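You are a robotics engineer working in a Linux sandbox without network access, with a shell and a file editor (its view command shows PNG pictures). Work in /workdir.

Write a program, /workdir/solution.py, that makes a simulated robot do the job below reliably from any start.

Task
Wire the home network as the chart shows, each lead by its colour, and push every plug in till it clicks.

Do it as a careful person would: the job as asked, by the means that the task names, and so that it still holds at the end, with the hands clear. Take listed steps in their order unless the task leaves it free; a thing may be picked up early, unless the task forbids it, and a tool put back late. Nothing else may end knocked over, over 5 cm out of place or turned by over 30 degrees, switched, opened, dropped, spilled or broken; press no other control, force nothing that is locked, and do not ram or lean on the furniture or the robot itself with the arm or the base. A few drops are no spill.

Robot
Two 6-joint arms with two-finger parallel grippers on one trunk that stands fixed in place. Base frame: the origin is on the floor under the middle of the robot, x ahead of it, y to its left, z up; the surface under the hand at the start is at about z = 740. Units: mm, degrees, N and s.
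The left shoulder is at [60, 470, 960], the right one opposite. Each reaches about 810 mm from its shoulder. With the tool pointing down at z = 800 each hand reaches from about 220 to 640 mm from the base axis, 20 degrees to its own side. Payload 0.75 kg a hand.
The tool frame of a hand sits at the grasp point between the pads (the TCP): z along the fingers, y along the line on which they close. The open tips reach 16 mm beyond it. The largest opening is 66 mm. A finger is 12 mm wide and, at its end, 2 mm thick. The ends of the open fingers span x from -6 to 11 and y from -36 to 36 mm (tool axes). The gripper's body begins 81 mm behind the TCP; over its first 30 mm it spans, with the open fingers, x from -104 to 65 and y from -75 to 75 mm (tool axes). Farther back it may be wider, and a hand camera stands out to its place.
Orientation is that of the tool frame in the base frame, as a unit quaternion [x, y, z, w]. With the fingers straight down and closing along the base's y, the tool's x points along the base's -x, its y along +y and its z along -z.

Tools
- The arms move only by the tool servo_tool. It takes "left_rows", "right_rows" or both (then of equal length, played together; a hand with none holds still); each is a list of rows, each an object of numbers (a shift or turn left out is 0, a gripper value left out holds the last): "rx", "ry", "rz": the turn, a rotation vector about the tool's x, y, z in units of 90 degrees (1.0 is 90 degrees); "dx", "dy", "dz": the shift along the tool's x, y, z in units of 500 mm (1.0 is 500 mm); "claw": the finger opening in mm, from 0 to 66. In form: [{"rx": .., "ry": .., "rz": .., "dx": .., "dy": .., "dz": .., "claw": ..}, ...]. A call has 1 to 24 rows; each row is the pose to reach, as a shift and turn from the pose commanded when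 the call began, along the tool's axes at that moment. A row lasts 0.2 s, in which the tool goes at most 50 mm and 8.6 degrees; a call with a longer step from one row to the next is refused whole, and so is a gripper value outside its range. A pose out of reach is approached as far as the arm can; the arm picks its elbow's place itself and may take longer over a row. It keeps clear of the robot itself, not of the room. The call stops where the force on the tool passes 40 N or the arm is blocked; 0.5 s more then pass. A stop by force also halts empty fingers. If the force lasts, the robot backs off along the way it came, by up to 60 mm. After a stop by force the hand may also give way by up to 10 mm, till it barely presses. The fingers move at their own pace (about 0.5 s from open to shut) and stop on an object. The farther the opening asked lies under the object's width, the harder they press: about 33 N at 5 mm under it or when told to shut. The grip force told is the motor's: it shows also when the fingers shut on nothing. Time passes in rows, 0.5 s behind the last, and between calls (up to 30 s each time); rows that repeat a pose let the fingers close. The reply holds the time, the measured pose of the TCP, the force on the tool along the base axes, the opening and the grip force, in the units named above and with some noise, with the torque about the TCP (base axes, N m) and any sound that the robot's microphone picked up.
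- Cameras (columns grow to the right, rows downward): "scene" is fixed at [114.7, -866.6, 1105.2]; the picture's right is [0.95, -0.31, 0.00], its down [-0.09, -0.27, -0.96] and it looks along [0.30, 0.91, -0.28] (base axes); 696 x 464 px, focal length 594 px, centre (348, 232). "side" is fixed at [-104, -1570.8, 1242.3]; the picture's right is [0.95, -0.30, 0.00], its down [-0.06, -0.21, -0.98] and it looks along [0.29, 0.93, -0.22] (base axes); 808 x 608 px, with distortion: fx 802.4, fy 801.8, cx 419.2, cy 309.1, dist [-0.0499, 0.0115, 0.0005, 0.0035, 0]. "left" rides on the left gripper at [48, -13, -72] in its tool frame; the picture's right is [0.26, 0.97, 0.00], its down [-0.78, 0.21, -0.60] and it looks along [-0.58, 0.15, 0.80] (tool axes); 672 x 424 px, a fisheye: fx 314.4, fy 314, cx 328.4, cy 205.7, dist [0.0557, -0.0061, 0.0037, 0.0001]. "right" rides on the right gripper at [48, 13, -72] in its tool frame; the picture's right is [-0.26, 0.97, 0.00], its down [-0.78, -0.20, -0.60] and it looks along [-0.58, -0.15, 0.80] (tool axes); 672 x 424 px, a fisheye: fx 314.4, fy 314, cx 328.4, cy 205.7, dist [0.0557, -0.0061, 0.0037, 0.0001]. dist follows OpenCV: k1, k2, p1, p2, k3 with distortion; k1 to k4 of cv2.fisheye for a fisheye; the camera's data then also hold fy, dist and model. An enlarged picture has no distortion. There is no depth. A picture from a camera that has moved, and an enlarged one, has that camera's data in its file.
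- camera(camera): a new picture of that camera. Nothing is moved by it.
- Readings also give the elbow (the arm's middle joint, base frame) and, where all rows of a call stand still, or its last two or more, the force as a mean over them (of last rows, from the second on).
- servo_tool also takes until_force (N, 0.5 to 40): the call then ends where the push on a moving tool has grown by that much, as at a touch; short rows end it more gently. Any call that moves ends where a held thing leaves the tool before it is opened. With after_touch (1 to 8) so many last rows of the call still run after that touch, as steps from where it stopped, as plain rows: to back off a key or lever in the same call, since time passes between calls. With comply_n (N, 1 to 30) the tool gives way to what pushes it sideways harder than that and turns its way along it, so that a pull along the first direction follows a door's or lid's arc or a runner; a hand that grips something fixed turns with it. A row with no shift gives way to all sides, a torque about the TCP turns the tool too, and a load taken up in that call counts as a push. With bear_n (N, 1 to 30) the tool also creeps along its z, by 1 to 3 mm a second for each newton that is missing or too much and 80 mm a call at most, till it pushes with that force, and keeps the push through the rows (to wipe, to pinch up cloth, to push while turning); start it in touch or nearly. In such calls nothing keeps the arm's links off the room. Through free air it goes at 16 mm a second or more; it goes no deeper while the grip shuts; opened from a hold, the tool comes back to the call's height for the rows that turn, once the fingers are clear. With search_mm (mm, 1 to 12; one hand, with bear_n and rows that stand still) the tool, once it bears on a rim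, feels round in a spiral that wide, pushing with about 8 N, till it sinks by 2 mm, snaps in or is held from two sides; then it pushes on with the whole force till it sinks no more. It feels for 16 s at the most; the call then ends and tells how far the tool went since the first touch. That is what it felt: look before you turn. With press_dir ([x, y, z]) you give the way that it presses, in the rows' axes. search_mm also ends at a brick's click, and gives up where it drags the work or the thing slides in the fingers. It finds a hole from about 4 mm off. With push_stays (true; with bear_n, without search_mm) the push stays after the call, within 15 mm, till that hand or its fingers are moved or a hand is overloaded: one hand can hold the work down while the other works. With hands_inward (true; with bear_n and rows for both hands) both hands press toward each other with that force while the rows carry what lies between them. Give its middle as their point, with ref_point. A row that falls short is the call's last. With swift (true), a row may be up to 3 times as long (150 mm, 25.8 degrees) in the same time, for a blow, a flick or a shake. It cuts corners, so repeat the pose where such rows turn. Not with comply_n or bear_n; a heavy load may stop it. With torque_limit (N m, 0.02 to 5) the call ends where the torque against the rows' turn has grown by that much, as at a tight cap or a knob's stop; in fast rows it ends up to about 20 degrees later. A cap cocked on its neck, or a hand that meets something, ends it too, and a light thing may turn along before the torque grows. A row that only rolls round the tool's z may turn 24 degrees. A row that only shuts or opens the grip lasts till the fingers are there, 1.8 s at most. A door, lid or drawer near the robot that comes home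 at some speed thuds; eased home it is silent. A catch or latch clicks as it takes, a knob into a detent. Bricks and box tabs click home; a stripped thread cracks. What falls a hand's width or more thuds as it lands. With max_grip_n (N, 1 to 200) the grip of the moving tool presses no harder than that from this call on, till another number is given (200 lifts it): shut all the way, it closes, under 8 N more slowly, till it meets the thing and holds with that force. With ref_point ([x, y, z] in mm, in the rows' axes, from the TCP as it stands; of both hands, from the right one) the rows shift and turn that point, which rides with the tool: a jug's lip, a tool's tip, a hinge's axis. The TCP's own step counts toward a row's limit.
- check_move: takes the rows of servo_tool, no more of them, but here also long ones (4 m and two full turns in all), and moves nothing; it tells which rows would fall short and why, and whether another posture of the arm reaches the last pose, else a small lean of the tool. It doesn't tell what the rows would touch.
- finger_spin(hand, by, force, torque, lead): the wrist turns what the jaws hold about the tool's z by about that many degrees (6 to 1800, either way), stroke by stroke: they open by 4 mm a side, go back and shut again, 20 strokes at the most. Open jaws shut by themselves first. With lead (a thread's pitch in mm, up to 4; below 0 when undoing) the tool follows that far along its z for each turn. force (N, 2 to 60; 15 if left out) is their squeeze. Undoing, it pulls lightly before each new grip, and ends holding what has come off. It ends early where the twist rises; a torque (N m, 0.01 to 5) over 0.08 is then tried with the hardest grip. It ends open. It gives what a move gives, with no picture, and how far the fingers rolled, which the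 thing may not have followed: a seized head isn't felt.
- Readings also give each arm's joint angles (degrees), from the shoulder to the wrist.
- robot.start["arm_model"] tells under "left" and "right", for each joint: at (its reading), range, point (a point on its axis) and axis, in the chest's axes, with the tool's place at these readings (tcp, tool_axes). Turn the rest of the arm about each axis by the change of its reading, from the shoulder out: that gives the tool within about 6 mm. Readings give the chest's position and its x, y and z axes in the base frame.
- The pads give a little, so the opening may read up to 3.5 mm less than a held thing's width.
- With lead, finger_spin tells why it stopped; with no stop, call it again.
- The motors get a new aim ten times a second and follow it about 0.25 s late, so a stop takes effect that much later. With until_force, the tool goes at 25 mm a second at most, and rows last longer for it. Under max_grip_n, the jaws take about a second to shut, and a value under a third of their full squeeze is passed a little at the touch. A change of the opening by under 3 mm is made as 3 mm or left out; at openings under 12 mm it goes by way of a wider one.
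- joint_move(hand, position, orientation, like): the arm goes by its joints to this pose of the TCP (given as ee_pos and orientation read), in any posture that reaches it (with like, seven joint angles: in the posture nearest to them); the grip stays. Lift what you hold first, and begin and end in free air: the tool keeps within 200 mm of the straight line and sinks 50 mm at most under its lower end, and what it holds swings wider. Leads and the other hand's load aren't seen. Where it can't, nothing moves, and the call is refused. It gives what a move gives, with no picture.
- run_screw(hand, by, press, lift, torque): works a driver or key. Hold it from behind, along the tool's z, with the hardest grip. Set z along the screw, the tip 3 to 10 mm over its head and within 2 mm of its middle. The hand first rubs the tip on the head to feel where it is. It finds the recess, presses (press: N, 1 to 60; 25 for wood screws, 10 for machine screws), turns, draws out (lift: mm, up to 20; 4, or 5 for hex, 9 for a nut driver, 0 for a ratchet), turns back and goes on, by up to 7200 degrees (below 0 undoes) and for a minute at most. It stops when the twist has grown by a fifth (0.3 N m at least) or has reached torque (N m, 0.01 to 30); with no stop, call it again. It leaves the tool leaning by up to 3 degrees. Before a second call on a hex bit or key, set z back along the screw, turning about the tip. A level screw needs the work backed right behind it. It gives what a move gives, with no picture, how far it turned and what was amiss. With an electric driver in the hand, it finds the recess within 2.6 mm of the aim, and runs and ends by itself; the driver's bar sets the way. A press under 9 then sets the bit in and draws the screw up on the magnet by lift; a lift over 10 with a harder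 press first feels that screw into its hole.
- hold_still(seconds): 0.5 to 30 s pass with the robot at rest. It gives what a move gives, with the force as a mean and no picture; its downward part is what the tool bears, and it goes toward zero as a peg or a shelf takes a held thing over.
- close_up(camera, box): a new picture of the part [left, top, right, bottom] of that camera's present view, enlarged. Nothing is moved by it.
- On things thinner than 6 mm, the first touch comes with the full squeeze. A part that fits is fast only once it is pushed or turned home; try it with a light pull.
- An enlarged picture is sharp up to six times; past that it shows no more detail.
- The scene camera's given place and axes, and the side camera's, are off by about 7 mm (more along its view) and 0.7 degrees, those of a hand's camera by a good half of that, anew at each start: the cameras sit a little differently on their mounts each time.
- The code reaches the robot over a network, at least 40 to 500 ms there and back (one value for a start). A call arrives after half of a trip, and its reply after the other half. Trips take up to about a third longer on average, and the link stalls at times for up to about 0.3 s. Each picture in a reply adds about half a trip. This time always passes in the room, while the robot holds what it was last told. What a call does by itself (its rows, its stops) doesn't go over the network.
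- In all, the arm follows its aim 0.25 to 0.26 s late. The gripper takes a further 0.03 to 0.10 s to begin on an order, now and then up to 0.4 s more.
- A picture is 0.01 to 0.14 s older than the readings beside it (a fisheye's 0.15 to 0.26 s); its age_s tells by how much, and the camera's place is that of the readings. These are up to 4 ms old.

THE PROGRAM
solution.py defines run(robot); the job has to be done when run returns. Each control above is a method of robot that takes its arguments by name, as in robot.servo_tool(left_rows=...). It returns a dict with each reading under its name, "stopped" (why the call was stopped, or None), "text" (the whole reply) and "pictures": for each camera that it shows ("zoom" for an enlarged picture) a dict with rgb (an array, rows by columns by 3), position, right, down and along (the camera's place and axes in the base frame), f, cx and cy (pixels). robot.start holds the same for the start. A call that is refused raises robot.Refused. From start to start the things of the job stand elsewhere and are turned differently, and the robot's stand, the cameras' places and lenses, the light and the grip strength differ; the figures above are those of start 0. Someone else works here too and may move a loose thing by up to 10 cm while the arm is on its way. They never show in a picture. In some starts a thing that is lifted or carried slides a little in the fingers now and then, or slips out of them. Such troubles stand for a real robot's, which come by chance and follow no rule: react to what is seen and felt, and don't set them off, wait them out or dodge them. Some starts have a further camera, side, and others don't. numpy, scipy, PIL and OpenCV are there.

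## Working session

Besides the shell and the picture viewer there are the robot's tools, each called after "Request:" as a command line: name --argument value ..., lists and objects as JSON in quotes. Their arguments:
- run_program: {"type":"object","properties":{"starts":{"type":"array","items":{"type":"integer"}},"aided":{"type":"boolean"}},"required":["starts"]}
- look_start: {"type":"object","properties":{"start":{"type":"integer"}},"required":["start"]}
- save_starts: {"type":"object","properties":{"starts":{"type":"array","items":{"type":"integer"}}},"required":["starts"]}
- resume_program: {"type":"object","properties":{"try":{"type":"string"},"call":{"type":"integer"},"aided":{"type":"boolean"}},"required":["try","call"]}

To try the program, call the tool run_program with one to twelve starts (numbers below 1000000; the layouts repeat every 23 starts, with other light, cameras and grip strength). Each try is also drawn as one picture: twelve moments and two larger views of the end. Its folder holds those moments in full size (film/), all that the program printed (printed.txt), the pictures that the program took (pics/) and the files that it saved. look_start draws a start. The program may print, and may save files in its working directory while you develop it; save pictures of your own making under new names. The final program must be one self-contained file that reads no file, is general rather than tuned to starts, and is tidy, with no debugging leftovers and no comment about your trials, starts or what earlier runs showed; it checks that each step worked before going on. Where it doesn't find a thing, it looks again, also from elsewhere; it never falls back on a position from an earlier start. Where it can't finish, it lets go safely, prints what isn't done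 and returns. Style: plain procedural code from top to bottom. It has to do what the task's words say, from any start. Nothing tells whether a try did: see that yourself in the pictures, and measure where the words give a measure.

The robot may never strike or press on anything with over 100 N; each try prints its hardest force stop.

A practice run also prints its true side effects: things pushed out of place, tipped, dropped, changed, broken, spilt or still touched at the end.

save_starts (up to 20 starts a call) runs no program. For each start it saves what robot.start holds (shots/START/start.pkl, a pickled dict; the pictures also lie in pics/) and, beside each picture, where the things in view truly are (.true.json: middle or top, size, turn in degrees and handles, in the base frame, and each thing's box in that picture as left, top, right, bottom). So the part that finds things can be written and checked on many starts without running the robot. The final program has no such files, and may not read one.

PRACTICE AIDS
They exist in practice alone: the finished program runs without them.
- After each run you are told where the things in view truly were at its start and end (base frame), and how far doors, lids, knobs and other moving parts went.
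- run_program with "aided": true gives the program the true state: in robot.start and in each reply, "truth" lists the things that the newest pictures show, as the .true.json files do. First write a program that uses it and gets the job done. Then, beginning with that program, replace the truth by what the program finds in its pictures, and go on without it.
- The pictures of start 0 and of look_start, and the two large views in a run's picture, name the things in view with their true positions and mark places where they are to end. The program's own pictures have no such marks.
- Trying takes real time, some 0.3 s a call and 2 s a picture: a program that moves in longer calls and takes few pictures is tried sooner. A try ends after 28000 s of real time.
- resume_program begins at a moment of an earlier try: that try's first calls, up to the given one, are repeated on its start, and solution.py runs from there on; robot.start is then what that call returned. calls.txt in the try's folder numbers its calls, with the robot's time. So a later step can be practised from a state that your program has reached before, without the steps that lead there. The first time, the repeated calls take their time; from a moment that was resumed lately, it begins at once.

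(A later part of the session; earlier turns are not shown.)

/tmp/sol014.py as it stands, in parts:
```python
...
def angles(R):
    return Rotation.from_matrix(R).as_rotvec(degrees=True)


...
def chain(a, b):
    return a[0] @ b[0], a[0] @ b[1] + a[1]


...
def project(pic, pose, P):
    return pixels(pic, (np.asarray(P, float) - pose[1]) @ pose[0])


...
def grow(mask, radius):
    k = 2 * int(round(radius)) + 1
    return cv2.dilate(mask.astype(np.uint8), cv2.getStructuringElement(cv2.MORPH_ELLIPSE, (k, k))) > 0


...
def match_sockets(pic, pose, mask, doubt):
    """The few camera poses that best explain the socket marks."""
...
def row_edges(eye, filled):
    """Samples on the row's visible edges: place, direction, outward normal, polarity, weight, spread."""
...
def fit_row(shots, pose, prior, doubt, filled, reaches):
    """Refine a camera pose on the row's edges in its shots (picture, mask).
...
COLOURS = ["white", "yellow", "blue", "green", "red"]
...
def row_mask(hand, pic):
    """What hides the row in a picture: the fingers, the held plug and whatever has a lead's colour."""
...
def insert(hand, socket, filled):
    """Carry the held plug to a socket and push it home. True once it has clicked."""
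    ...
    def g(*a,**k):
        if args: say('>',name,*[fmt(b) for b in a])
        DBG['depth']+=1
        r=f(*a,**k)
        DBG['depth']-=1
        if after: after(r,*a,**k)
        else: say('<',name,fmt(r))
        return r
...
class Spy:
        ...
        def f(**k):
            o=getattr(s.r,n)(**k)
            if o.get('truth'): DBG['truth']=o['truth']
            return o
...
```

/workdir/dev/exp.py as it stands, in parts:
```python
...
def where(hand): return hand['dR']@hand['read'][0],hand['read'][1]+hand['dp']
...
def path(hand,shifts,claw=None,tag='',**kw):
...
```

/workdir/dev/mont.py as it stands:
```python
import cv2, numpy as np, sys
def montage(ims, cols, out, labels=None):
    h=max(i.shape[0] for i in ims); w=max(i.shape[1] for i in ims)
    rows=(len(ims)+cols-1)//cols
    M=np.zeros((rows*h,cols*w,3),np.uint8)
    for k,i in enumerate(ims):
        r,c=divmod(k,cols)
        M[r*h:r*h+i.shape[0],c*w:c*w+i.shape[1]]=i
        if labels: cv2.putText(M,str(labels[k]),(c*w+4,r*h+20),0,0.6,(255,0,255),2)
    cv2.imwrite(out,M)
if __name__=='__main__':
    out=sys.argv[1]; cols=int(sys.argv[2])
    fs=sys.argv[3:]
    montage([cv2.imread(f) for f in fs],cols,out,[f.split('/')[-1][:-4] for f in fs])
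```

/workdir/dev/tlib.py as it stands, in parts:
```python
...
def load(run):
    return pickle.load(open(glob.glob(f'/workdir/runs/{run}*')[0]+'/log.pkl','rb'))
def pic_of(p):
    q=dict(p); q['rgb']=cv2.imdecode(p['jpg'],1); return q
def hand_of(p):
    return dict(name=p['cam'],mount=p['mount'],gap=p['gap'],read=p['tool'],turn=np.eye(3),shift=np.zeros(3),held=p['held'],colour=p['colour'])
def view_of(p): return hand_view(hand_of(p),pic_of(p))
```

Request:
run_program --starts '[0,1,3,7,8,9,10,11,12,14,19,20]' --aided true

```text
start 0: the program ran to its end; ended at 32 s after 21 calls; force stops 0; side effects: none; picture: runs/015_start0/film.png
truly, at the start (base frame, mm): yellow lead middle [361.0, 80.0, 743.0]; yellow plug middle [474.0, 135.0, 747.0], turned -90.0 degrees; yellow plug middle [474.0, 25.0, 747.0], turned -90.0 degrees; blue lead middle [301.0, -324.0, 743.0]; blue plug middle [418.0, -279.0, 747.0], turned -95.0 degrees; blue plug middle [409.0, -389.0, 747.0], turned -95.0 degrees; green lead middle [292.0, 174.0, 744.0]; green plug middle [409.0, 217.0, 747.0], turned -96.0 degrees; green plug middle [398.0, 107.0, 748.0], turned -96.0 degrees; red lead middle [318.0, -196.0, 743.0]; red plug middle [392.0, -96.0, 747.0], turned -63.0 degrees; red plug middle [443.0, -193.0, 747.0], turned -63.0 degrees; white lead middle [402.0, 345.0, 748.0]; white plug middle [440.0, 271.0, 747.0], turned -82.0 degrees
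truly, at the end (base frame, mm): yellow lead middle [361.0, 80.0, 743.0]; yellow plug middle [474.0, 135.0, 747.0], turned -90.0 degrees; yellow plug middle [474.0, 25.0, 747.0], turned -90.0 degrees; blue lead middle [301.0, -324.0, 743.0]; blue plug middle [418.0, -279.0, 747.0], turned -95.0 degrees; blue plug middle [409.0, -389.0, 747.0], turned -95.0 degrees; green lead middle [292.0, 174.0, 744.0]; green plug middle [409.0, 217.0, 747.0], turned -96.0 degrees; green plug middle [398.0, 107.0, 748.0], turned -96.0 degrees; red lead middle [318.0, -196.0, 743.0]; red plug middle [392.0, -96.0, 747.0], turned -63.0 degrees; red plug middle [443.0, -193.0, 747.0], turned -63.0 degrees; white lead middle [402.0, 345.0, 748.0]; white plug middle [440.0, 271.0, 747.0], turned -82.0 degrees

start 1: the program ran to its end; ended at 31 s after 23 calls; force stops 0; side effects: none; picture: runs/015_start1/film.png
truly, at the start (base frame, mm): yellow lead middle [351.0, 83.0, 744.0]; yellow plug middle [475.0, 102.0, 747.0], turned -106.0 degrees; yellow plug middle [442.0, -3.0, 747.0], turned -108.0 degrees; blue lead middle [283.0, -386.0, 743.0]; blue plug middle [379.0, -307.0, 747.0], turned -76.0 degrees; blue plug middle [405.0, -414.0, 747.0], turned -76.0 degrees; green lead middle [288.0, 104.0, 743.0]; green plug middle [399.0, 161.0, 747.0], turned -89.0 degrees; green plug middle [401.0, 51.0, 747.0], turned -90.0 degrees; red lead middle [313.0, -176.0, 743.0]; red plug middle [435.0, -148.0, 747.0], turned -103.0 degrees; red plug middle [410.0, -255.0, 747.0], turned -103.0 degrees; white lead middle [410.0, 309.0, 748.0]; white plug middle [467.0, 251.0, 747.0], turned -90.0 degrees
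truly, at the end (base frame, mm): yellow lead middle [351.0, 83.0, 744.0]; yellow plug middle [475.0, 102.0, 747.0], turned -106.0 degrees; yellow plug middle [442.0, -3.0, 747.0], turned -108.0 degrees; blue lead middle [283.0, -386.0, 743.0]; blue plug middle [379.0, -307.0, 747.0], turned -76.0 degrees; blue plug middle [405.0, -414.0, 747.0], turned -76.0 degrees; green lead middle [288.0, 104.0, 743.0]; green plug middle [399.0, 161.0, 747.0], turned -89.0 degrees; green plug middle [401.0, 51.0, 747.0], turned -90.0 degrees; red lead middle [313.0, -176.0, 743.0]; red plug middle [435.0, -148.0, 747.0], turned -103.0 degrees; red plug middle [410.0, -255.0, 747.0], turned -103.0 degrees; white lead middle [410.0, 309.0, 748.0]; white plug middle [467.0, 251.0, 747.0], turned -90.0 degrees

start 3: the program ran to its end; ended at 26 s after 20 calls; force stops 0; side effects: none; picture: runs/015_start3/film.png
truly, at the start (base frame, mm): yellow lead middle [305.0, 39.0, 743.0]; yellow plug middle [428.0, 62.0, 747.0], turned -106.0 degrees; yellow plug middle [399.0, -44.0, 747.0], turned -106.0 degrees; blue lead middle [283.0, -154.0, 743.0]; blue plug middle [400.0, -182.0, 747.0], turned -129.0 degrees; blue plug middle [356.0, -247.0, 747.0], turned -114.0 degrees; green lead middle [347.0, 200.0, 743.0]; green plug middle [469.0, 230.0, 747.0], turned -102.0 degrees; green plug middle [445.0, 122.0, 747.0], turned -102.0 degrees; red lead middle [332.0, -165.0, 744.0]; red plug middle [434.0, -93.0, 747.0], turned -81.0 degrees; red plug middle [453.0, -207.0, 747.0], turned -84.0 degrees; white lead middle [400.0, 350.0, 748.0]; white plug middle [436.0, 278.0, 747.0], turned -83.0 degrees
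truly, at the end (base frame, mm): yellow lead middle [305.0, 39.0, 743.0]; yellow plug middle [428.0, 62.0, 747.0], turned -106.0 degrees; yellow plug middle [399.0, -44.0, 747.0], turned -106.0 degrees; blue lead middle [283.0, -154.0, 743.0]; blue plug middle [400.0, -182.0, 747.0], turned -129.0 degrees; blue plug middle [356.0, -247.0, 747.0], turned -114.0 degrees; green lead middle [347.0, 200.0, 743.0]; green plug middle [469.0, 230.0, 747.0], turned -102.0 degrees; green plug middle [445.0, 122.0, 747.0], turned -102.0 degrees; red lead middle [332.0, -165.0, 744.0]; red plug middle [434.0, -93.0, 747.0], turned -81.0 degrees; red plug middle [453.0, -207.0, 747.0], turned -84.0 degrees; white lead middle [400.0, 350.0, 748.0]; white plug middle [436.0, 278.0, 747.0], turned -83.0 degrees

start 7: the program ran to its end; ended at 32 s after 20 calls; force stops 0; side effects: none; picture: runs/015_start7/film.png
truly, at the start (base frame, mm): yellow lead middle [310.0, -24.0, 743.0]; yellow plug middle [412.0, 48.0, 747.0], turned -81.0 degrees; yellow plug middle [431.0, -61.0, 747.0], turned -83.0 degrees; blue lead middle [275.0, -180.0, 743.0]; blue plug middle [395.0, -143.0, 747.0], turned -98.0 degrees; blue plug middle [378.0, -252.0, 747.0], turned -99.0 degrees; green lead middle [276.0, 143.0, 743.0]; green plug middle [389.0, 196.0, 747.0], turned -91.0 degrees; green plug middle [387.0, 86.0, 747.0], turned -91.0 degrees; red lead middle [245.0, 9.0, 745.0]; red plug middle [369.0, -11.0, 748.0], turned -125.0 degrees; red plug middle [302.0, -103.0, 748.0], turned -126.0 degrees; white lead middle [355.0, 342.0, 748.0]; white plug middle [399.0, 268.0, 747.0], turned -84.0 degrees
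truly, at the end (base frame, mm): yellow lead middle [310.0, -24.0, 743.0]; yellow plug middle [412.0, 48.0, 747.0], turned -81.0 degrees; yellow plug middle [431.0, -61.0, 747.0], turned -83.0 degrees; blue lead middle [275.0, -180.0, 743.0]; blue plug middle [395.0, -143.0, 747.0], turned -98.0 degrees; blue plug middle [378.0, -252.0, 747.0], turned -99.0 degrees; green lead middle [276.0, 143.0, 743.0]; green plug middle [389.0, 196.0, 747.0], turned -91.0 degrees; green plug middle [387.0, 86.0, 747.0], turned -91.0 degrees; red lead middle [245.0, 9.0, 745.0]; red plug middle [369.0, -11.0, 748.0], turned -125.0 degrees; red plug middle [302.0, -103.0, 748.0], turned -126.0 degrees; white lead middle [355.0, 342.0, 748.0]; white plug middle [399.0, 268.0, 747.0], turned -84.0 degrees

start 8: the program ran to its end; ended at 29 s after 20 calls; force stops 0; side effects: none; picture: runs/015_start8/film.png
truly, at the start (base frame, mm): yellow lead middle [348.0, 52.0, 744.0]; yellow plug middle [468.0, 91.0, 747.0], turned -99.0 degrees; yellow plug middle [451.0, -18.0, 747.0], turned -97.0 degrees; blue lead middle [328.0, -195.0, 743.0]; blue plug middle [431.0, -123.0, 747.0], turned -81.0 degrees; blue plug middle [448.0, -231.0, 747.0], turned -81.0 degrees; green lead middle [292.0, 157.0, 745.0]; green plug middle [413.0, 182.0, 747.0], turned -104.0 degrees; green plug middle [388.0, 74.0, 748.0], turned -106.0 degrees; red lead middle [342.0, -13.0, 743.0]; red plug middle [455.0, 39.0, 747.0], turned -92.0 degrees; red plug middle [452.0, -71.0, 747.0], turned -92.0 degrees; white lead middle [411.0, 388.0, 748.0]; white plug middle [466.0, 311.0, 747.0], turned -88.0 degrees
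truly, at the end (base frame, mm): yellow lead middle [348.0, 52.0, 744.0]; yellow plug middle [468.0, 91.0, 747.0], turned -99.0 degrees; yellow plug middle [451.0, -18.0, 747.0], turned -97.0 degrees; blue lead middle [328.0, -195.0, 743.0]; blue plug middle [431.0, -123.0, 747.0], turned -81.0 degrees; blue plug middle [448.0, -231.0, 747.0], turned -81.0 degrees; green lead middle [292.0, 157.0, 745.0]; green plug middle [413.0, 182.0, 747.0], turned -104.0 degrees; green plug middle [388.0, 74.0, 748.0], turned -106.0 degrees; red lead middle [342.0, -13.0, 743.0]; red plug middle [455.0, 39.0, 747.0], turned -92.0 degrees; red plug middle [452.0, -71.0, 747.0], turned -92.0 degrees; white lead middle [411.0, 388.0, 748.0]; white plug middle [466.0, 311.0, 747.0], turned -88.0 degrees

start 9: the program ran to its end; ended at 26 s after 21 calls; force stops 0; side effects: none; picture: runs/015_start9/film.png
truly, at the start (base frame, mm): yellow lead middle [340.0, 96.0, 744.0]; yellow plug middle [458.0, 144.0, 747.0], turned -94.0 degrees; yellow plug middle [447.0, 34.0, 747.0], turned -94.0 degrees; blue lead middle [256.0, -149.0, 744.0]; blue plug middle [383.0, -147.0, 747.0], turned -114.0 degrees; blue plug middle [334.0, -244.0, 747.0], turned -113.0 degrees; green lead middle [311.0, 64.0, 743.0]; green plug middle [433.0, 91.0, 747.0], turned -103.0 degrees; green plug middle [408.0, -16.0, 747.0], turned -103.0 degrees; red lead middle [317.0, -128.0, 743.0]; red plug middle [437.0, -88.0, 747.0], turned -95.0 degrees; red plug middle [421.0, -196.0, 747.0], turned -99.0 degrees; white lead middle [399.0, 360.0, 748.0]; white plug middle [436.0, 295.0, 747.0], turned -82.0 degrees
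truly, at the end (base frame, mm): yellow lead middle [340.0, 96.0, 744.0]; yellow plug middle [458.0, 144.0, 747.0], turned -94.0 degrees; yellow plug middle [447.0, 34.0, 747.0], turned -94.0 degrees; blue lead middle [256.0, -149.0, 744.0]; blue plug middle [383.0, -147.0, 747.0], turned -114.0 degrees; blue plug middle [334.0, -244.0, 747.0], turned -113.0 degrees; green lead middle [311.0, 64.0, 743.0]; green plug middle [433.0, 91.0, 747.0], turned -103.0 degrees; green plug middle [408.0, -16.0, 747.0], turned -103.0 degrees; red lead middle [317.0, -128.0, 743.0]; red plug middle [437.0, -88.0, 747.0], turned -95.0 degrees; red plug middle [421.0, -196.0, 747.0], turned -99.0 degrees; white lead middle [399.0, 360.0, 748.0]; white plug middle [436.0, 295.0, 747.0], turned -82.0 degrees

start 10: the program ran to its end; ended at 29 s after 21 calls; force stops 0; side effects: none; picture: runs/015_start10/film.png
truly, at the start (base frame, mm): yellow lead middle [339.0, 67.0, 744.0]; yellow plug middle [416.0, 157.0, 747.0], turned -72.0 degrees; yellow plug middle [470.0, 59.0, 747.0], turned -70.0 degrees; blue lead middle [292.0, -230.0, 745.0]; blue plug middle [409.0, -175.0, 748.0], turned -92.0 degrees; blue plug middle [398.0, -309.0, 747.0], turned -100.0 degrees; green lead middle [333.0, 55.0, 743.0]; green plug middle [451.0, 117.0, 747.0], turned -83.0 degrees; green plug middle [439.0, 6.0, 747.0], turned -85.0 degrees; red lead middle [323.0, -220.0, 743.0]; red plug middle [409.0, -131.0, 747.0], turned -71.0 degrees; red plug middle [449.0, -233.0, 747.0], turned -70.0 degrees; white lead middle [414.0, 357.0, 748.0]; white plug middle [478.0, 300.0, 747.0], turned -88.0 degrees
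truly, at the end (base frame, mm): yellow lead middle [339.0, 67.0, 744.0]; yellow plug middle [416.0, 157.0, 747.0], turned -72.0 degrees; yellow plug middle [470.0, 59.0, 747.0], turned -70.0 degrees; blue lead middle [292.0, -230.0, 745.0]; blue plug middle [409.0, -175.0, 748.0], turned -92.0 degrees; blue plug middle [398.0, -309.0, 747.0], turned -100.0 degrees; green lead middle [333.0, 55.0, 743.0]; green plug middle [451.0, 117.0, 747.0], turned -83.0 degrees; green plug middle [439.0, 6.0, 747.0], turned -85.0 degrees; red lead middle [323.0, -220.0, 743.0]; red plug middle [409.0, -131.0, 747.0], turned -71.0 degrees; red plug middle [449.0, -233.0, 747.0], turned -70.0 degrees; white lead middle [414.0, 357.0, 748.0]; white plug middle [478.0, 300.0, 747.0], turned -88.0 degrees

start 11: the program ran to its end; ended at 26 s after 21 calls; force stops 0; side effects: none; picture: runs/015_start11/film.png
truly, at the start (base frame, mm): yellow lead middle [346.0, 72.0, 743.0]; yellow plug middle [434.0, 154.0, 747.0], turned -78.0 degrees; yellow plug middle [477.0, 47.0, 747.0], turned -77.0 degrees; blue lead middle [312.0, -270.0, 743.0]; blue plug middle [398.0, -179.0, 747.0], turned -69.0 degrees; blue plug middle [437.0, -282.0, 747.0], turned -69.0 degrees; green lead middle [322.0, 172.0, 744.0]; green plug middle [444.0, 216.0, 747.0], turned -92.0 degrees; green plug middle [423.0, 101.0, 748.0], turned -98.0 degrees; red lead middle [261.0, 31.0, 744.0]; red plug middle [381.0, 72.0, 748.0], turned -97.0 degrees; red plug middle [364.0, -37.0, 747.0], turned -94.0 degrees; white lead middle [404.0, 448.0, 748.0]; white plug middle [448.0, 368.0, 747.0], turned -92.0 degrees
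truly, at the end (base frame, mm): yellow lead middle [346.0, 72.0, 743.0]; yellow plug middle [434.0, 154.0, 747.0], turned -78.0 degrees; yellow plug middle [477.0, 47.0, 747.0], turned -77.0 degrees; blue lead middle [312.0, -270.0, 743.0]; blue plug middle [398.0, -179.0, 747.0], turned -69.0 degrees; blue plug middle [437.0, -282.0, 747.0], turned -69.0 degrees; green lead middle [322.0, 172.0, 744.0]; green plug middle [444.0, 216.0, 747.0], turned -92.0 degrees; green plug middle [423.0, 101.0, 748.0], turned -98.0 degrees; red lead middle [261.0, 31.0, 744.0]; red plug middle [381.0, 72.0, 748.0], turned -97.0 degrees; red plug middle [364.0, -37.0, 747.0], turned -94.0 degrees; white lead middle [404.0, 448.0, 748.0]; white plug middle [448.0, 368.0, 747.0], turned -92.0 degrees

start 12: the program ran to its end; ended at 39 s after 26 calls; force stops 0; side effects: none; picture: runs/015_start12/film.png
truly, at the start (base frame, mm): yellow lead middle [300.0, 163.0, 743.0]; yellow plug middle [418.0, 208.0, 747.0], turned -96.0 degrees; yellow plug middle [406.0, 98.0, 747.0], turned -96.0 degrees; blue lead middle [276.0, -183.0, 744.0]; blue plug middle [371.0, -99.0, 748.0], turned -74.0 degrees; blue plug middle [397.0, -205.0, 747.0], turned -71.0 degrees; green lead middle [276.0, 98.0, 744.0]; green plug middle [383.0, 163.0, 747.0], turned -85.0 degrees; green plug middle [393.0, 53.0, 747.0], turned -85.0 degrees; red lead middle [297.0, -88.0, 743.0]; red plug middle [418.0, -33.0, 747.0], turned -91.0 degrees; red plug middle [399.0, -151.0, 747.0], turned -89.0 degrees; white lead middle [353.0, 413.0, 748.0]; white plug middle [398.0, 346.0, 747.0], turned -95.0 degrees; wiring chart middle [753.0, -24.0, 873.0], turned -92.0 degrees
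truly, at the end (base frame, mm): yellow lead middle [300.0, 163.0, 743.0]; yellow plug middle [418.0, 208.0, 747.0], turned -96.0 degrees; yellow plug middle [406.0, 98.0, 747.0], turned -96.0 degrees; blue lead middle [276.0, -183.0, 744.0]; blue plug middle [371.0, -99.0, 748.0], turned -74.0 degrees; blue plug middle [397.0, -205.0, 747.0], turned -71.0 degrees; green lead middle [276.0, 98.0, 744.0]; green plug middle [383.0, 163.0, 747.0], turned -85.0 degrees; green plug middle [393.0, 53.0, 747.0], turned -85.0 degrees; red lead middle [297.0, -88.0, 743.0]; red plug middle [418.0, -33.0, 747.0], turned -91.0 degrees; red plug middle [399.0, -151.0, 747.0], turned -89.0 degrees; white lead middle [353.0, 413.0, 748.0]; white plug middle [398.0, 346.0, 747.0], turned -95.0 degrees

start 14: the program ran to its end; ended at 33 s after 22 calls; force stops 0; side effects: none; picture: runs/015_start14/film.png
truly, at the start (base frame, mm): yellow lead middle [332.0, 150.0, 744.0]; yellow plug middle [457.0, 151.0, 747.0], turned -115.0 degrees; yellow plug middle [415.0, 58.0, 747.0], turned -113.0 degrees; blue lead middle [320.0, -380.0, 743.0]; blue plug middle [396.0, -281.0, 747.0], turned -64.0 degrees; blue plug middle [445.0, -379.0, 747.0], turned -64.0 degrees; green lead middle [361.0, 162.0, 743.0]; green plug middle [478.0, 211.0, 747.0], turned -95.0 degrees; green plug middle [468.0, 101.0, 747.0], turned -93.0 degrees; red lead middle [343.0, -25.0, 743.0]; red plug middle [467.0, -8.0, 747.0], turned -108.0 degrees; red plug middle [433.0, -113.0, 747.0], turned -108.0 degrees; white lead middle [406.0, 362.0, 748.0]; white plug middle [457.0, 312.0, 747.0], turned -83.0 degrees
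truly, at the end (base frame, mm): yellow lead middle [332.0, 150.0, 744.0]; yellow plug middle [457.0, 151.0, 747.0], turned -115.0 degrees; yellow plug middle [415.0, 58.0, 747.0], turned -113.0 degrees; blue lead middle [320.0, -380.0, 743.0]; blue plug middle [396.0, -281.0, 747.0], turned -64.0 degrees; blue plug middle [445.0, -379.0, 747.0], turned -64.0 degrees; green lead middle [361.0, 162.0, 743.0]; green plug middle [478.0, 211.0, 747.0], turned -95.0 degrees; green plug middle [468.0, 101.0, 747.0], turned -93.0 degrees; red lead middle [343.0, -25.0, 743.0]; red plug middle [467.0, -8.0, 747.0], turned -108.0 degrees; red plug middle [433.0, -113.0, 747.0], turned -108.0 degrees; white lead middle [406.0, 362.0, 748.0]; white plug middle [457.0, 312.0, 747.0], turned -83.0 degrees

start 19: the program ran to its end; ended at 31 s after 23 calls; force stops 0; side effects: none; picture: runs/015_start19/film.png
truly, at the start (base frame, mm): yellow lead middle [346.0, -1.0, 746.0]; yellow plug middle [462.0, 50.0, 747.0], turned -104.0 degrees; yellow plug middle [436.0, -56.0, 747.0], turned -104.0 degrees; blue lead middle [285.0, -370.0, 743.0]; blue plug middle [359.0, -268.0, 747.0], turned -62.0 degrees; blue plug middle [411.0, -365.0, 747.0], turned -62.0 degrees; green lead middle [323.0, 15.0, 744.0]; green plug middle [411.0, 98.0, 747.0], turned -69.0 degrees; green plug middle [451.0, -4.0, 747.0], turned -69.0 degrees; red lead middle [257.0, -116.0, 742.0]; red plug middle [356.0, -41.0, 748.0], turned -79.0 degrees; red plug middle [378.0, -147.0, 747.0], turned -78.0 degrees; white lead middle [416.0, 356.0, 748.0]; white plug middle [483.0, 301.0, 747.0], turned -86.0 degrees
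truly, at the end (base frame, mm): yellow lead middle [346.0, -1.0, 746.0]; yellow plug middle [462.0, 50.0, 747.0], turned -104.0 degrees; yellow plug middle [436.0, -56.0, 747.0], turned -104.0 degrees; blue lead middle [285.0, -370.0, 743.0]; blue plug middle [359.0, -268.0, 747.0], turned -62.0 degrees; blue plug middle [411.0, -365.0, 747.0], turned -62.0 degrees; green lead middle [323.0, 15.0, 744.0]; green plug middle [411.0, 98.0, 747.0], turned -69.0 degrees; green plug middle [451.0, -4.0, 747.0], turned -69.0 degrees; red lead middle [257.0, -116.0, 742.0]; red plug middle [356.0, -41.0, 748.0], turned -79.0 degrees; red plug middle [378.0, -147.0, 747.0], turned -78.0 degrees; white lead middle [416.0, 356.0, 748.0]; white plug middle [483.0, 301.0, 747.0], turned -86.0 degrees

start 20: the program ran to its end; ended at 29 s after 20 calls; force stops 0; side effects: none; picture: runs/015_start20/film.png
truly, at the start (base frame, mm): yellow lead middle [345.0, 90.0, 743.0]; yellow plug middle [462.0, 127.0, 747.0], turned -99.0 degrees; yellow plug middle [449.0, 17.0, 747.0], turned -99.0 degrees; blue lead middle [320.0, -376.0, 743.0]; blue plug middle [442.0, -350.0, 747.0], turned -104.0 degrees; blue plug middle [416.0, -457.0, 747.0], turned -104.0 degrees; green lead middle [354.0, 83.0, 746.0]; green plug middle [484.0, 66.0, 747.0], turned -123.0 degrees; green plug middle [409.0, -25.0, 748.0], turned -122.0 degrees; red lead middle [344.0, -170.0, 743.0]; red plug middle [431.0, -80.0, 747.0], turned -70.0 degrees; red plug middle [469.0, -183.0, 747.0], turned -70.0 degrees; white lead middle [408.0, 296.0, 748.0]; white plug middle [458.0, 222.0, 747.0], turned -88.0 degrees
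truly, at the end (base frame, mm): yellow lead middle [345.0, 90.0, 743.0]; yellow plug middle [462.0, 127.0, 747.0], turned -99.0 degrees; yellow plug middle [449.0, 17.0, 747.0], turned -99.0 degrees; blue lead middle [320.0, -376.0, 743.0]; blue plug middle [442.0, -350.0, 747.0], turned -104.0 degrees; blue plug middle [416.0, -457.0, 747.0], turned -104.0 degrees; green lead middle [354.0, 83.0, 746.0]; green plug middle [484.0, 66.0, 747.0], turned -123.0 degrees; green plug middle [409.0, -25.0, 748.0], turned -122.0 degrees; red lead middle [344.0, -170.0, 743.0]; red plug middle [431.0, -80.0, 747.0], turned -70.0 degrees; red plug middle [469.0, -183.0, 747.0], turned -70.0 degrees; white lead middle [408.0, 296.0, 748.0]; white plug middle [458.0, 222.0, 747.0], turned -88.0 degrees
```

```bash
cd /workdir && grep -h -E "look pic|^\[[0-9]+\] \(" runs/015_start0/log.txt runs/015_start7/log.txt | cut -c1-90; cat > /tmp/t4.py <<'EOF'
import sys; sys.path.insert(0,'/workdir/dev')
from tlib import *
def passes_under(view,lower,upper):
    zoom=view['pic']['f']/314
    own=((view['soft'][lower]>0.35)&~view['mask']).astype(np.uint8)
    n,label,stats,_=cv2.connectedComponentsWithStats(own)
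    label=np.where((stats[:,4]>25*zoom**2)[label],label,0).astype(np.float32)
    cover=grow((view['soft'][upper]>0.35)&~view['mask'],2*zoom)&(label==0)
    high,low=label,np.where(label>0,label,n)
    k=np.ones((3,3),np.uint8)
    for _ in range(int(13*zoom)):
        high=np.where(cover,cv2.dilate(high,k),high); low=np.where(cover,cv2.erode(low,k),low)
    return cover&(high>low)
ims=[];lab=[]
for s in (0,1,3,7,8,9,10,11,12,14,19,20):
    P=load(f'015_start{s}/'[:-1]+'' ) if 0 else pickle.load(open(f'/workdir/runs/015_start{s}/log.pkl','rb'))['pics'][-6:]
    txt=[]
    for i,p in enumerate(P):
        v=view_of(p); im=v['pic']['rgb'][:,:,::-1].copy(); r=[]
        for a in COLOURS[1:]:
            for b in COLOURS[1:]:
                if a!=b:
                    m=passes_under(v,a,b)
                    if m.any():
                        n,l,st,c=cv2.connectedComponentsWithStats(m.astype(np.uint8)); r.append(f'{b[0]}/{a[0]}'+'x%d'%(n-1)*(n>2))
                        for q in c[1:]: cv2.circle(im,tuple(q.astype(int)),int(14*v['pic']['f']/314),(255,0,255),1)
        txt.append(','.join(r) or '-')
        if i==2: ims.append(cv2.resize(im,(420,420),interpolation=cv2.INTER_AREA)); lab.append(str(s))
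    print(s,' | '.join(txt))
montage(ims,4,'/workdir/viz/a.png',lab)
EOF
python3 /tmp/t4.py
```

```text
[4] look pic 0 right True (213, 0.91) [-520.   -41.3 -741.1] [-2.5 -0.4  0.7]
[7] look pic 1 left True (240, 0.89) [-527.4  -30.8 -743.2] [-1.9  1.1  2.8]
[8] (300, 310, 1000, -12) 0.0
[10] look pic 2 right True (70, 0.84) [-524.8  -36.5 -740.3] [-1.4  0.4  1.4]
[10] (300, 50, 1000, -12) 0.07329906866896423
[12] look pic 3 right True (137, 0.97) [-522.3  -38.2 -741.4] [-1.9  0.1  1.4]
[14] (300, 310, 1000, -12) 0.0
[16] look pic 5 left True (68, 0.85) [-526.7  -33.6 -740. ] [-2.6  0.4  2.3]
[16] (300, 50, 1000, -12) 0.07792494701213282
[19] look pic 6 left True (144, 0.97) [-528.3  -33.1 -740.4] [-1.9  0.8  2.1]
[4] look pic 0 right True (331, 0.93) [-468.2  -41.4 -739.4] [-1.6 -0.2 -1.3]
[7] look pic 1 left True (337, 0.96) [-470.7  -35.4 -737.2] [ 1.7 -1.9 -0.6]
[8] (300, 310, 1000, -12) 0.0
[10] look pic 2 right True (62, 0.84) [-474.4  -37.8 -739. ] [-0.9  1.  -0.6]
[10] (300, 50, 1000, -12) 0.07469206728003769
[12] look pic 3 right True (109, 0.92) [-471.4  -40.6 -739.6] [-1.8  0.6 -0.2]
[14] (300, 310, 1000, -12) 0.0
[16] look pic 5 left False (47, 0.72) [-470.7  -35.4 -737.2] [ 1.7 -1.9 -0.6]
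[16] (300, 50, 1000, -12) 0.07277081332549289
[18] look pic 6 left True (116, 0.98) [-472.1  -31.9 -739.8] [ 2.3 -1.1 -0.1]
0 g/y | g/y,g/b,r/b,r/g | g/y | g/y | g/y | g/y
1 y/g | g/b,y/g,r/g | y/g | y/g | g/bx2,r/b,y/g | y/g
3 r/b | r/b,r/g | r/b | r/b | r/b,r/g | r/b
7 r/yx2 | r/y,g/b,r/b,r/g | r/y | r/y | r/y,g/b,r/b,r/g | r/y
8 g/y | g/y,g/b,r/g,y/r | g/y | g/y,y/r | g/y,y/r | g/y
9 b/r | y/g,b/r | y/g,b/r | y/g,b/r | y/g,b/r | y/g,b/r
10 y/g,b/r | g/b,y/g,r/g,b/r | y/g,b/r | y/g | y/g,b/r | y/g
11 g/y,r/y | g/y,r/y,g/b,r/b,r/g | g/y,r/y | g/y,r/y | g/y,r/y | g/y,r/y
12 - | g/b,r/b,b/g,b/r | b/r | g/y | g/y,g/b,r/b,b/r | g/y
14 - | y/g | - | y/g | g/b,r/b,r/g | -
19 r/g | g/b,r/b,r/g | g/y,r/y | - | g/y,r/y,g/b,r/b,r/g | g/y,r/y
20 g/yx3 | g/y,g/b,r/b,r/g | g/yx2 | g/y | g/y,r/b,r/g | g/y
```

View /workdir/viz/a.png

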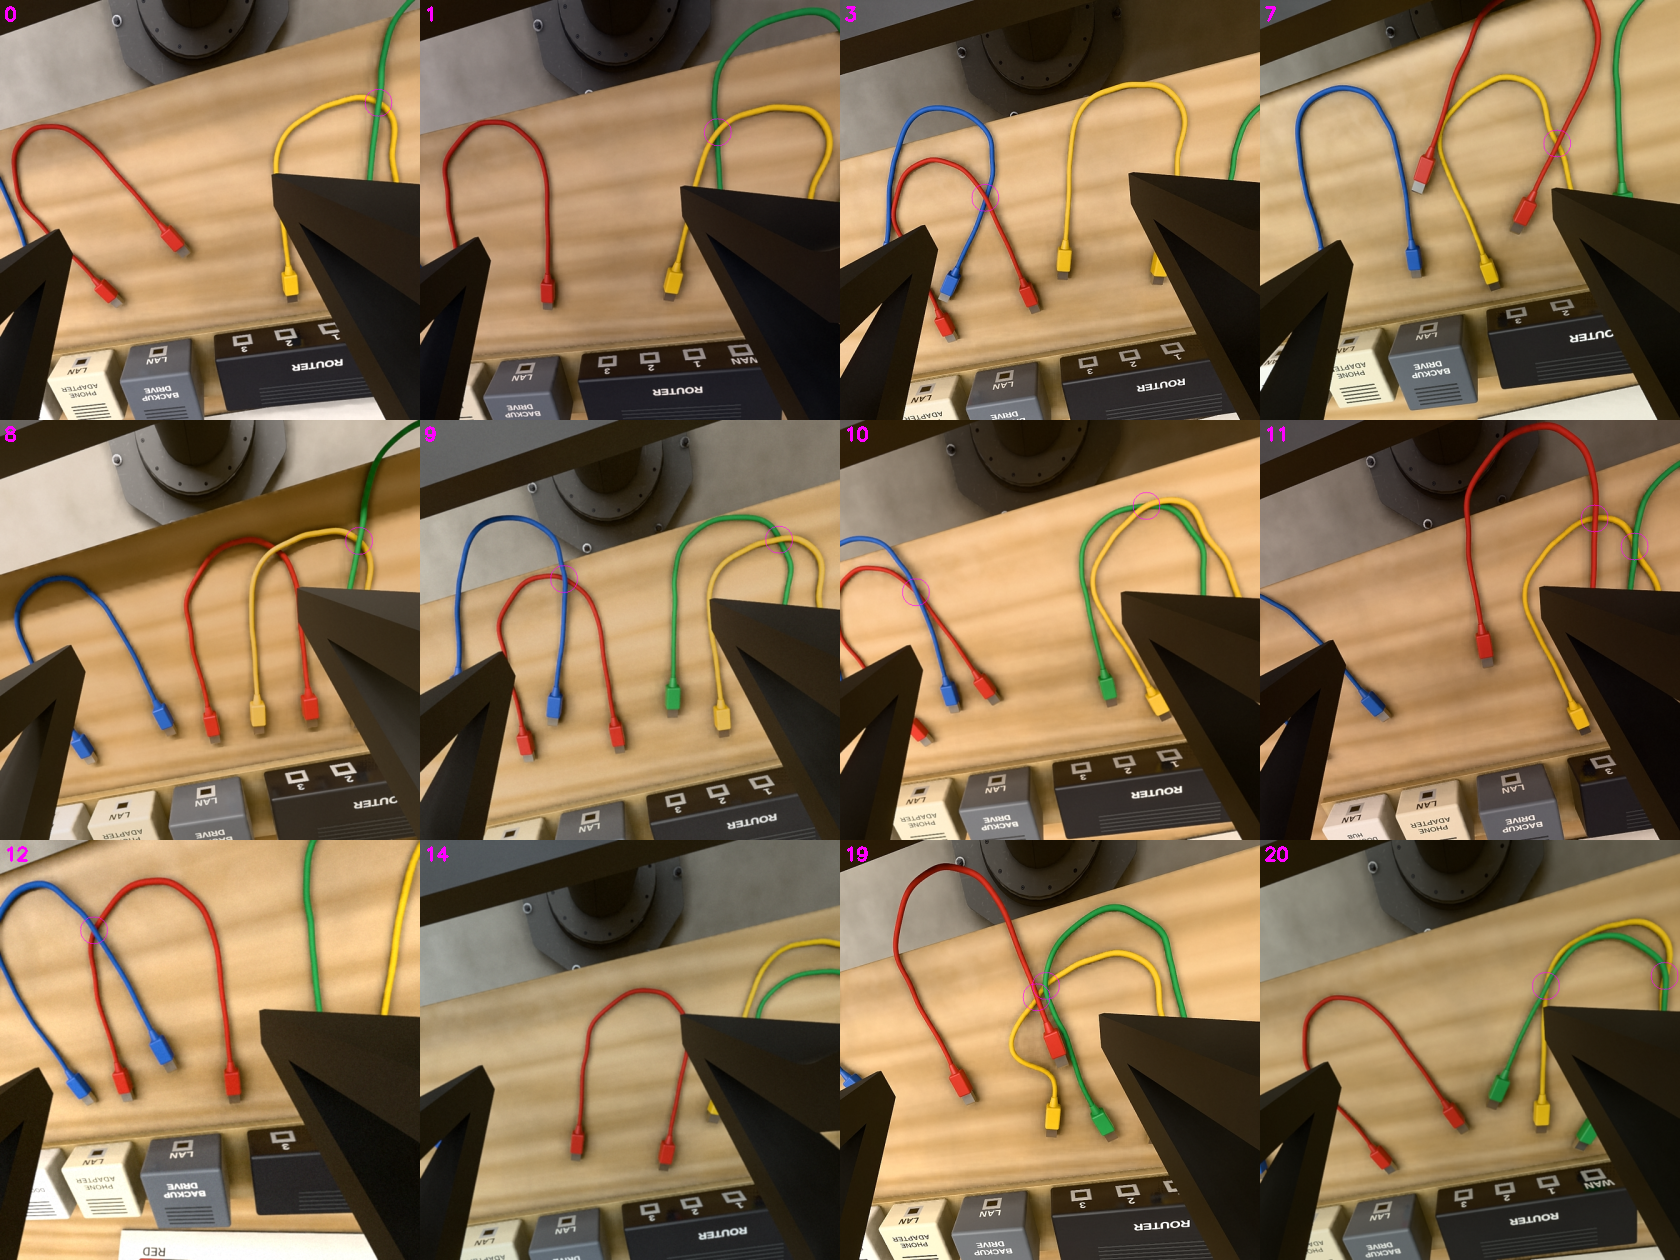

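```bash
cd /workdir && f(){ awk -v a=$2 -v b=$3 '{ if (match($0,/\[[0-9]+\]/)) {n=substr($0,RSTART+1,RLENGTH-2)+0; if(n>=a&&n<=b) print}}' runs/$1/log.txt | sed -E 's/ at \[[^]]*\]//; s/STOP stopped in row [0-9]+ \((left|right) hand\)://; s/ +/ /g; s/\[[ 0-9-]*\]$//' | grep -v "fit pic" | cut -c1-${4:-150}; }; declare -f f > dev/f.sh; f 014_start1 358 392 | grep -vE "\. . d" ; f 014_start1 383 392 | grep -E "\. . d"; echo; f 014_start1 657 672 | grep -vE "\. . d"; echo;  f 014_start2 328 341 | grep -vE "\. . d"
```

```text
 [360] < close_on True
 [361] < pick_up True
 [362] held True <[-117. -242.9 29.7] [ -0.8 0.2 -30. ]> TRUE [-117. -243. 32.] h-30.0 t90
 [362] < carries_cord False
 [362] > insert right 8 [6,5]
 [366] look pic 83 right False (26, 0.43) [-521.3 13.4 -741.1] [-2.7 -0.9 3.1]
 [366] held True <[ -75.5 -383.6 57.4] [ 0.9 -0.1 -0.2]> TRUE [ -79. -381. 58.] h0.0 t89
 [366] < fit_to_insert True
 [370] look pic 85 right False (46, 0.55) [-521.3 13.4 -741.1] [-2.7 -0.9 3.1]
 [370] held True <[ -37.8 -384.7 32.7] [ 0.3 -0.8 0.3]> TRUE [ -41. -382. 33.] h1.0 t89
 [370] < fit_to_insert True
 [377] > push_home right False
 [383] < push_home False
 [383] > unload right
 [387] < unload None
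 [392] look pic 87 right False (38, 0.48) [-521.3 13.4 -741.1] [-2.7 -0.9 3.1]
 [392] held True <[ -39.8 -383.8 34.3] [-0.3 -6.1 -0.6]> TRUE [ -44. -381. 35.] h0.0 t98
 [392] < fit_to_insert False
 [392] < insert False
 [392] > put_down right <[ -55. -355. 7.5] [0. 0. 0.]> 47.48
 [383] . r d [0. 0. 0.] nose [ 5.2 -384.4 25.4] [-0.7 5.5 1.1] F [-34.2 -0.3 3.1] gap 13.9 {'bear_n': 30, 'comply_n': 3} 
 [384] . r d [-9.7 7.6 0.4] nose [ 5.7 -384.5 24.8] [-0.7 4.9 0.6] F [-21.7 -1.9 3.1] gap 13.9 
 [385] . r d [-5.8 1.9 0.4] nose [ 5.4 -384.6 25. ] [-0.8 4. 0.3] F [-10. -0.7 -1.9] gap 13.9 
 [386] . r d [-2.7 1.2 -0.3] nose [ 5.4 -384.4 25. ] [-0.6 3.7 0.1] F [-6.7 0.1 -7.5] gap 13.9 
 [387] . r d [-1.9 1.8 -1.1] nose [ 5.3 -384. 26.9] [-0.6 3.2 -0.1] F [-5.5 -0.4 -6. ] gap 13.9 
 [388] . r d [-27.3 -0.1 -1.4] nose [ -8.6 -381.5 39.3] [-0. 0.4 0.1] F [ 3.1 0.6 -2.6] gap 13.9 
 [389] . r d [-4.3 -3.5 -6.7] nose [ -12.3 -382.4 41. ] [ 0.2 -1.4 0.2] F [-2.2 0. 0.1] gap 13.9 
 [390] . r d [-0.6 -2.5 -7.3] nose [ -13.6 -383.7 33.8] [ 0.1 0. -0.1] F [-2.1 0.6 0.6] gap 13.9 

 [658] look pic 147 left False (50, 0.34) [-520.8 20.6 -739.3] [ 1.8 -1.2 3.3]
 [658] < hover_over yellow@[-71.2 -90.7 13.6] h-54
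 [658] grip [3.05,[13.0, 1.5, 22.0]]
 [665] < close_on True
 [666] < pick_up True
 [667] held True <[-75.6 -87.6 23.6] [ 0. -1.3 -53.8]> TRUE [-82. -92. 18.] h125.0 t88
 [667] < carries_cord False
 [667] > insert left 2 [6,5,7,4,1]
 [672] look pic 151 left True (126, 0.92) [-521.2 15.4 -739.5] [-0. -1.2 2.3]
 [672] held True <[-65. 72.6 63.7] [-2.3 20.9 -1.8]> TRUE [-68. 72. 62.] h179.0 t89
 [672] < fit_to_insert False
 [672] < insert False
 [672] > put_down left <[-82. 90. 7.5] [0. 0. 0.]> 73.37

 [334] < close_on True
 [335] < pick_up True
 [336] held True <[-34.6 134.7 32.2] [ 1.2 1.2 12.6]> TRUE [-35. 134. 32.] h13.0 t89
 [336] < carries_cord False
 [336] > insert left 4 [1,0,2]
 [341] look pic 87 left True (125, 0.94) [-521. -28.7 -740.5] [-0.7 0.6 2.6]
 [341] held True <[-67.6 -25.1 54.3] [ 0.1 -25.5 0.8]> TRUE [-68. -25. 54.] h1.0 t116
 [341] < fit_to_insert False
 [341] < insert False
 [341] > put_down left <[-55. -40. 7.5] [0. 0. 0.]> 70.77
```

```bash
cd /workdir && for r in 1 2 7; do grep "look pic" runs/014_start$r/log.txt | awk '{n++; if ($6=="False") f++} END{print n,f}'; done; cat > /tmp/t5.py <<'EOF'
import sys; sys.path.insert(0,'/workdir/dev')
from tlib import *
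ims=[];lab=[]
for run,idx in (('014_start1',(83,85,147)),('014_start7',(145,159,173))):
    P=pickle.load(open(f'/workdir/runs/{run}/log.pkl','rb'))['pics']
    for i in idx:
        p=P[i]; h=hand_of(p); pics=[pic_of(P[i]),pic_of(P[i+1])]; shots=[(q,row_mask(h,q)) for q in pics]
        prior=chain(p['prior'],p['mount']); doubt=np.array([5,5,5,1.5,1.5,1.5]); filled=p['filled']
        t=time.time(); G=match_sockets(pics[0],prior,shots[0][1],doubt)
        print(run,i,'guesses',[g[1]-prior[1] for g in G],time.time()-t)
        best=None
        for d in [(0,0,0)]+[(a,b,c) for a in(-4,4) for b in(-4,4) for c in (0,)]+[(0,0,4),(0,0,-4)]:
            t=time.time(); f=fit_row(shots[:1],(prior[0],prior[1]+d),prior,doubt,filled,(8,5,3,2))
            print('   ',d,f[0][1]-prior[1],angles(f[0][0]@prior[0].T),f[1],round(f[2],2),round(time.time()-t,2)) if f[2]>0.55 or d==(0,0,0) else 0
            if best is None or f[1]*f[2]>best[1]*best[2]: best=f
        im=pics[0]['rgb'][:,:,::-1].copy(); im[shots[0][1]]//=2
        for pose,col in((prior,(0,0,255)),(best[0],(0,255,0))):
            for u in project(pics[0],pose,row_edges(pose[1],filled)[0]): cv2.circle(im,tuple(u.astype(int)),1,col,-1)
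        ims.append(im[:,60:620]); lab.append(f'{run} {i}')
montage(ims,3,'/workdir/viz/a.png',lab)
EOF
python3 /tmp/t5.py
```

```text
601 242
171 42
107 31
014_start1 83 guesses [] 0.03844022750854492
    (0, 0, 0) [-0.07 -1.06  0.47] [-0.68  0.23  0.35] 20 0.38 0.03
014_start1 85 guesses [] 0.02703690528869629
    (0, 0, 0) [-0.1   4.52 -2.41] [-0.24  0.14 -0.54] 31 0.53 0.03
    (-4, 4, 0) [-2.82  2.81  0.14] [0.4  0.55 0.26] 44 0.75 0.03
014_start1 147 guesses [array([-3.15, -0.99, -1.04]), array([ 4.06,  2.92, -4.86])] 0.031272172927856445
    (0, 0, 0) [-1.51 -0.46 -0.67] [0.42 0.02 0.07] 45 0.36 0.03
014_start7 145 guesses [] 0.017170429229736328
    (0, 0, 0) [0.31 0.8  0.76] [-0.02  0.08  0.74] 18 0.56 0.02
    (-4, -4, 0) [-0.85  0.15 -1.  ] [ 0.63  0.42 -0.04] 18 0.56 0.02
    (-4, 4, 0) [-2.87  1.42  0.38] [0.8  0.51 0.28] 27 0.73 0.02
    (4, -4, 0) [ 3.33  1.01 -0.64] [-0.3   0.05  0.48] 16 0.55 0.02
    (0, 0, 4) [1.97 0.98 0.87] [0.27 0.21 0.4 ] 18 0.67 0.02
    (0, 0, -4) [-0.63 -0.13 -0.4 ] [ 0.61  0.65 -0.08] 22 0.67 0.02
014_start7 159 guesses [] 0.030580520629882812
    (0, 0, 0) [ 0.25 -3.2  -0.3 ] [ 0.04 -0.09  0.03] 45 0.34 0.02
    (4, -4, 0) [ 1.95 -2.22  1.16] [-0.44 -0.44 -0.4 ] 104 0.78 0.02
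    (0, 0, 4) [ 1.94 -2.22  1.15] [-0.44 -0.45 -0.4 ] 104 0.79 0.02
014_start7 173 guesses [array([-1.46,  0.43, -3.54])] 0.03084540367126465
    (0, 0, 0) [ 2.59 -2.39 -1.69] [ 0.38 -0.23 -0.59] 42 0.43 0.02
    (4, -4, 0) [ 1.92 -1.37  1.24] [-0.47 -0.36 -0.34] 85 0.85 0.02
    (0, 0, 4) [ 1.92 -1.37  1.24] [-0.47 -0.36 -0.34] 85 0.85 0.02
```

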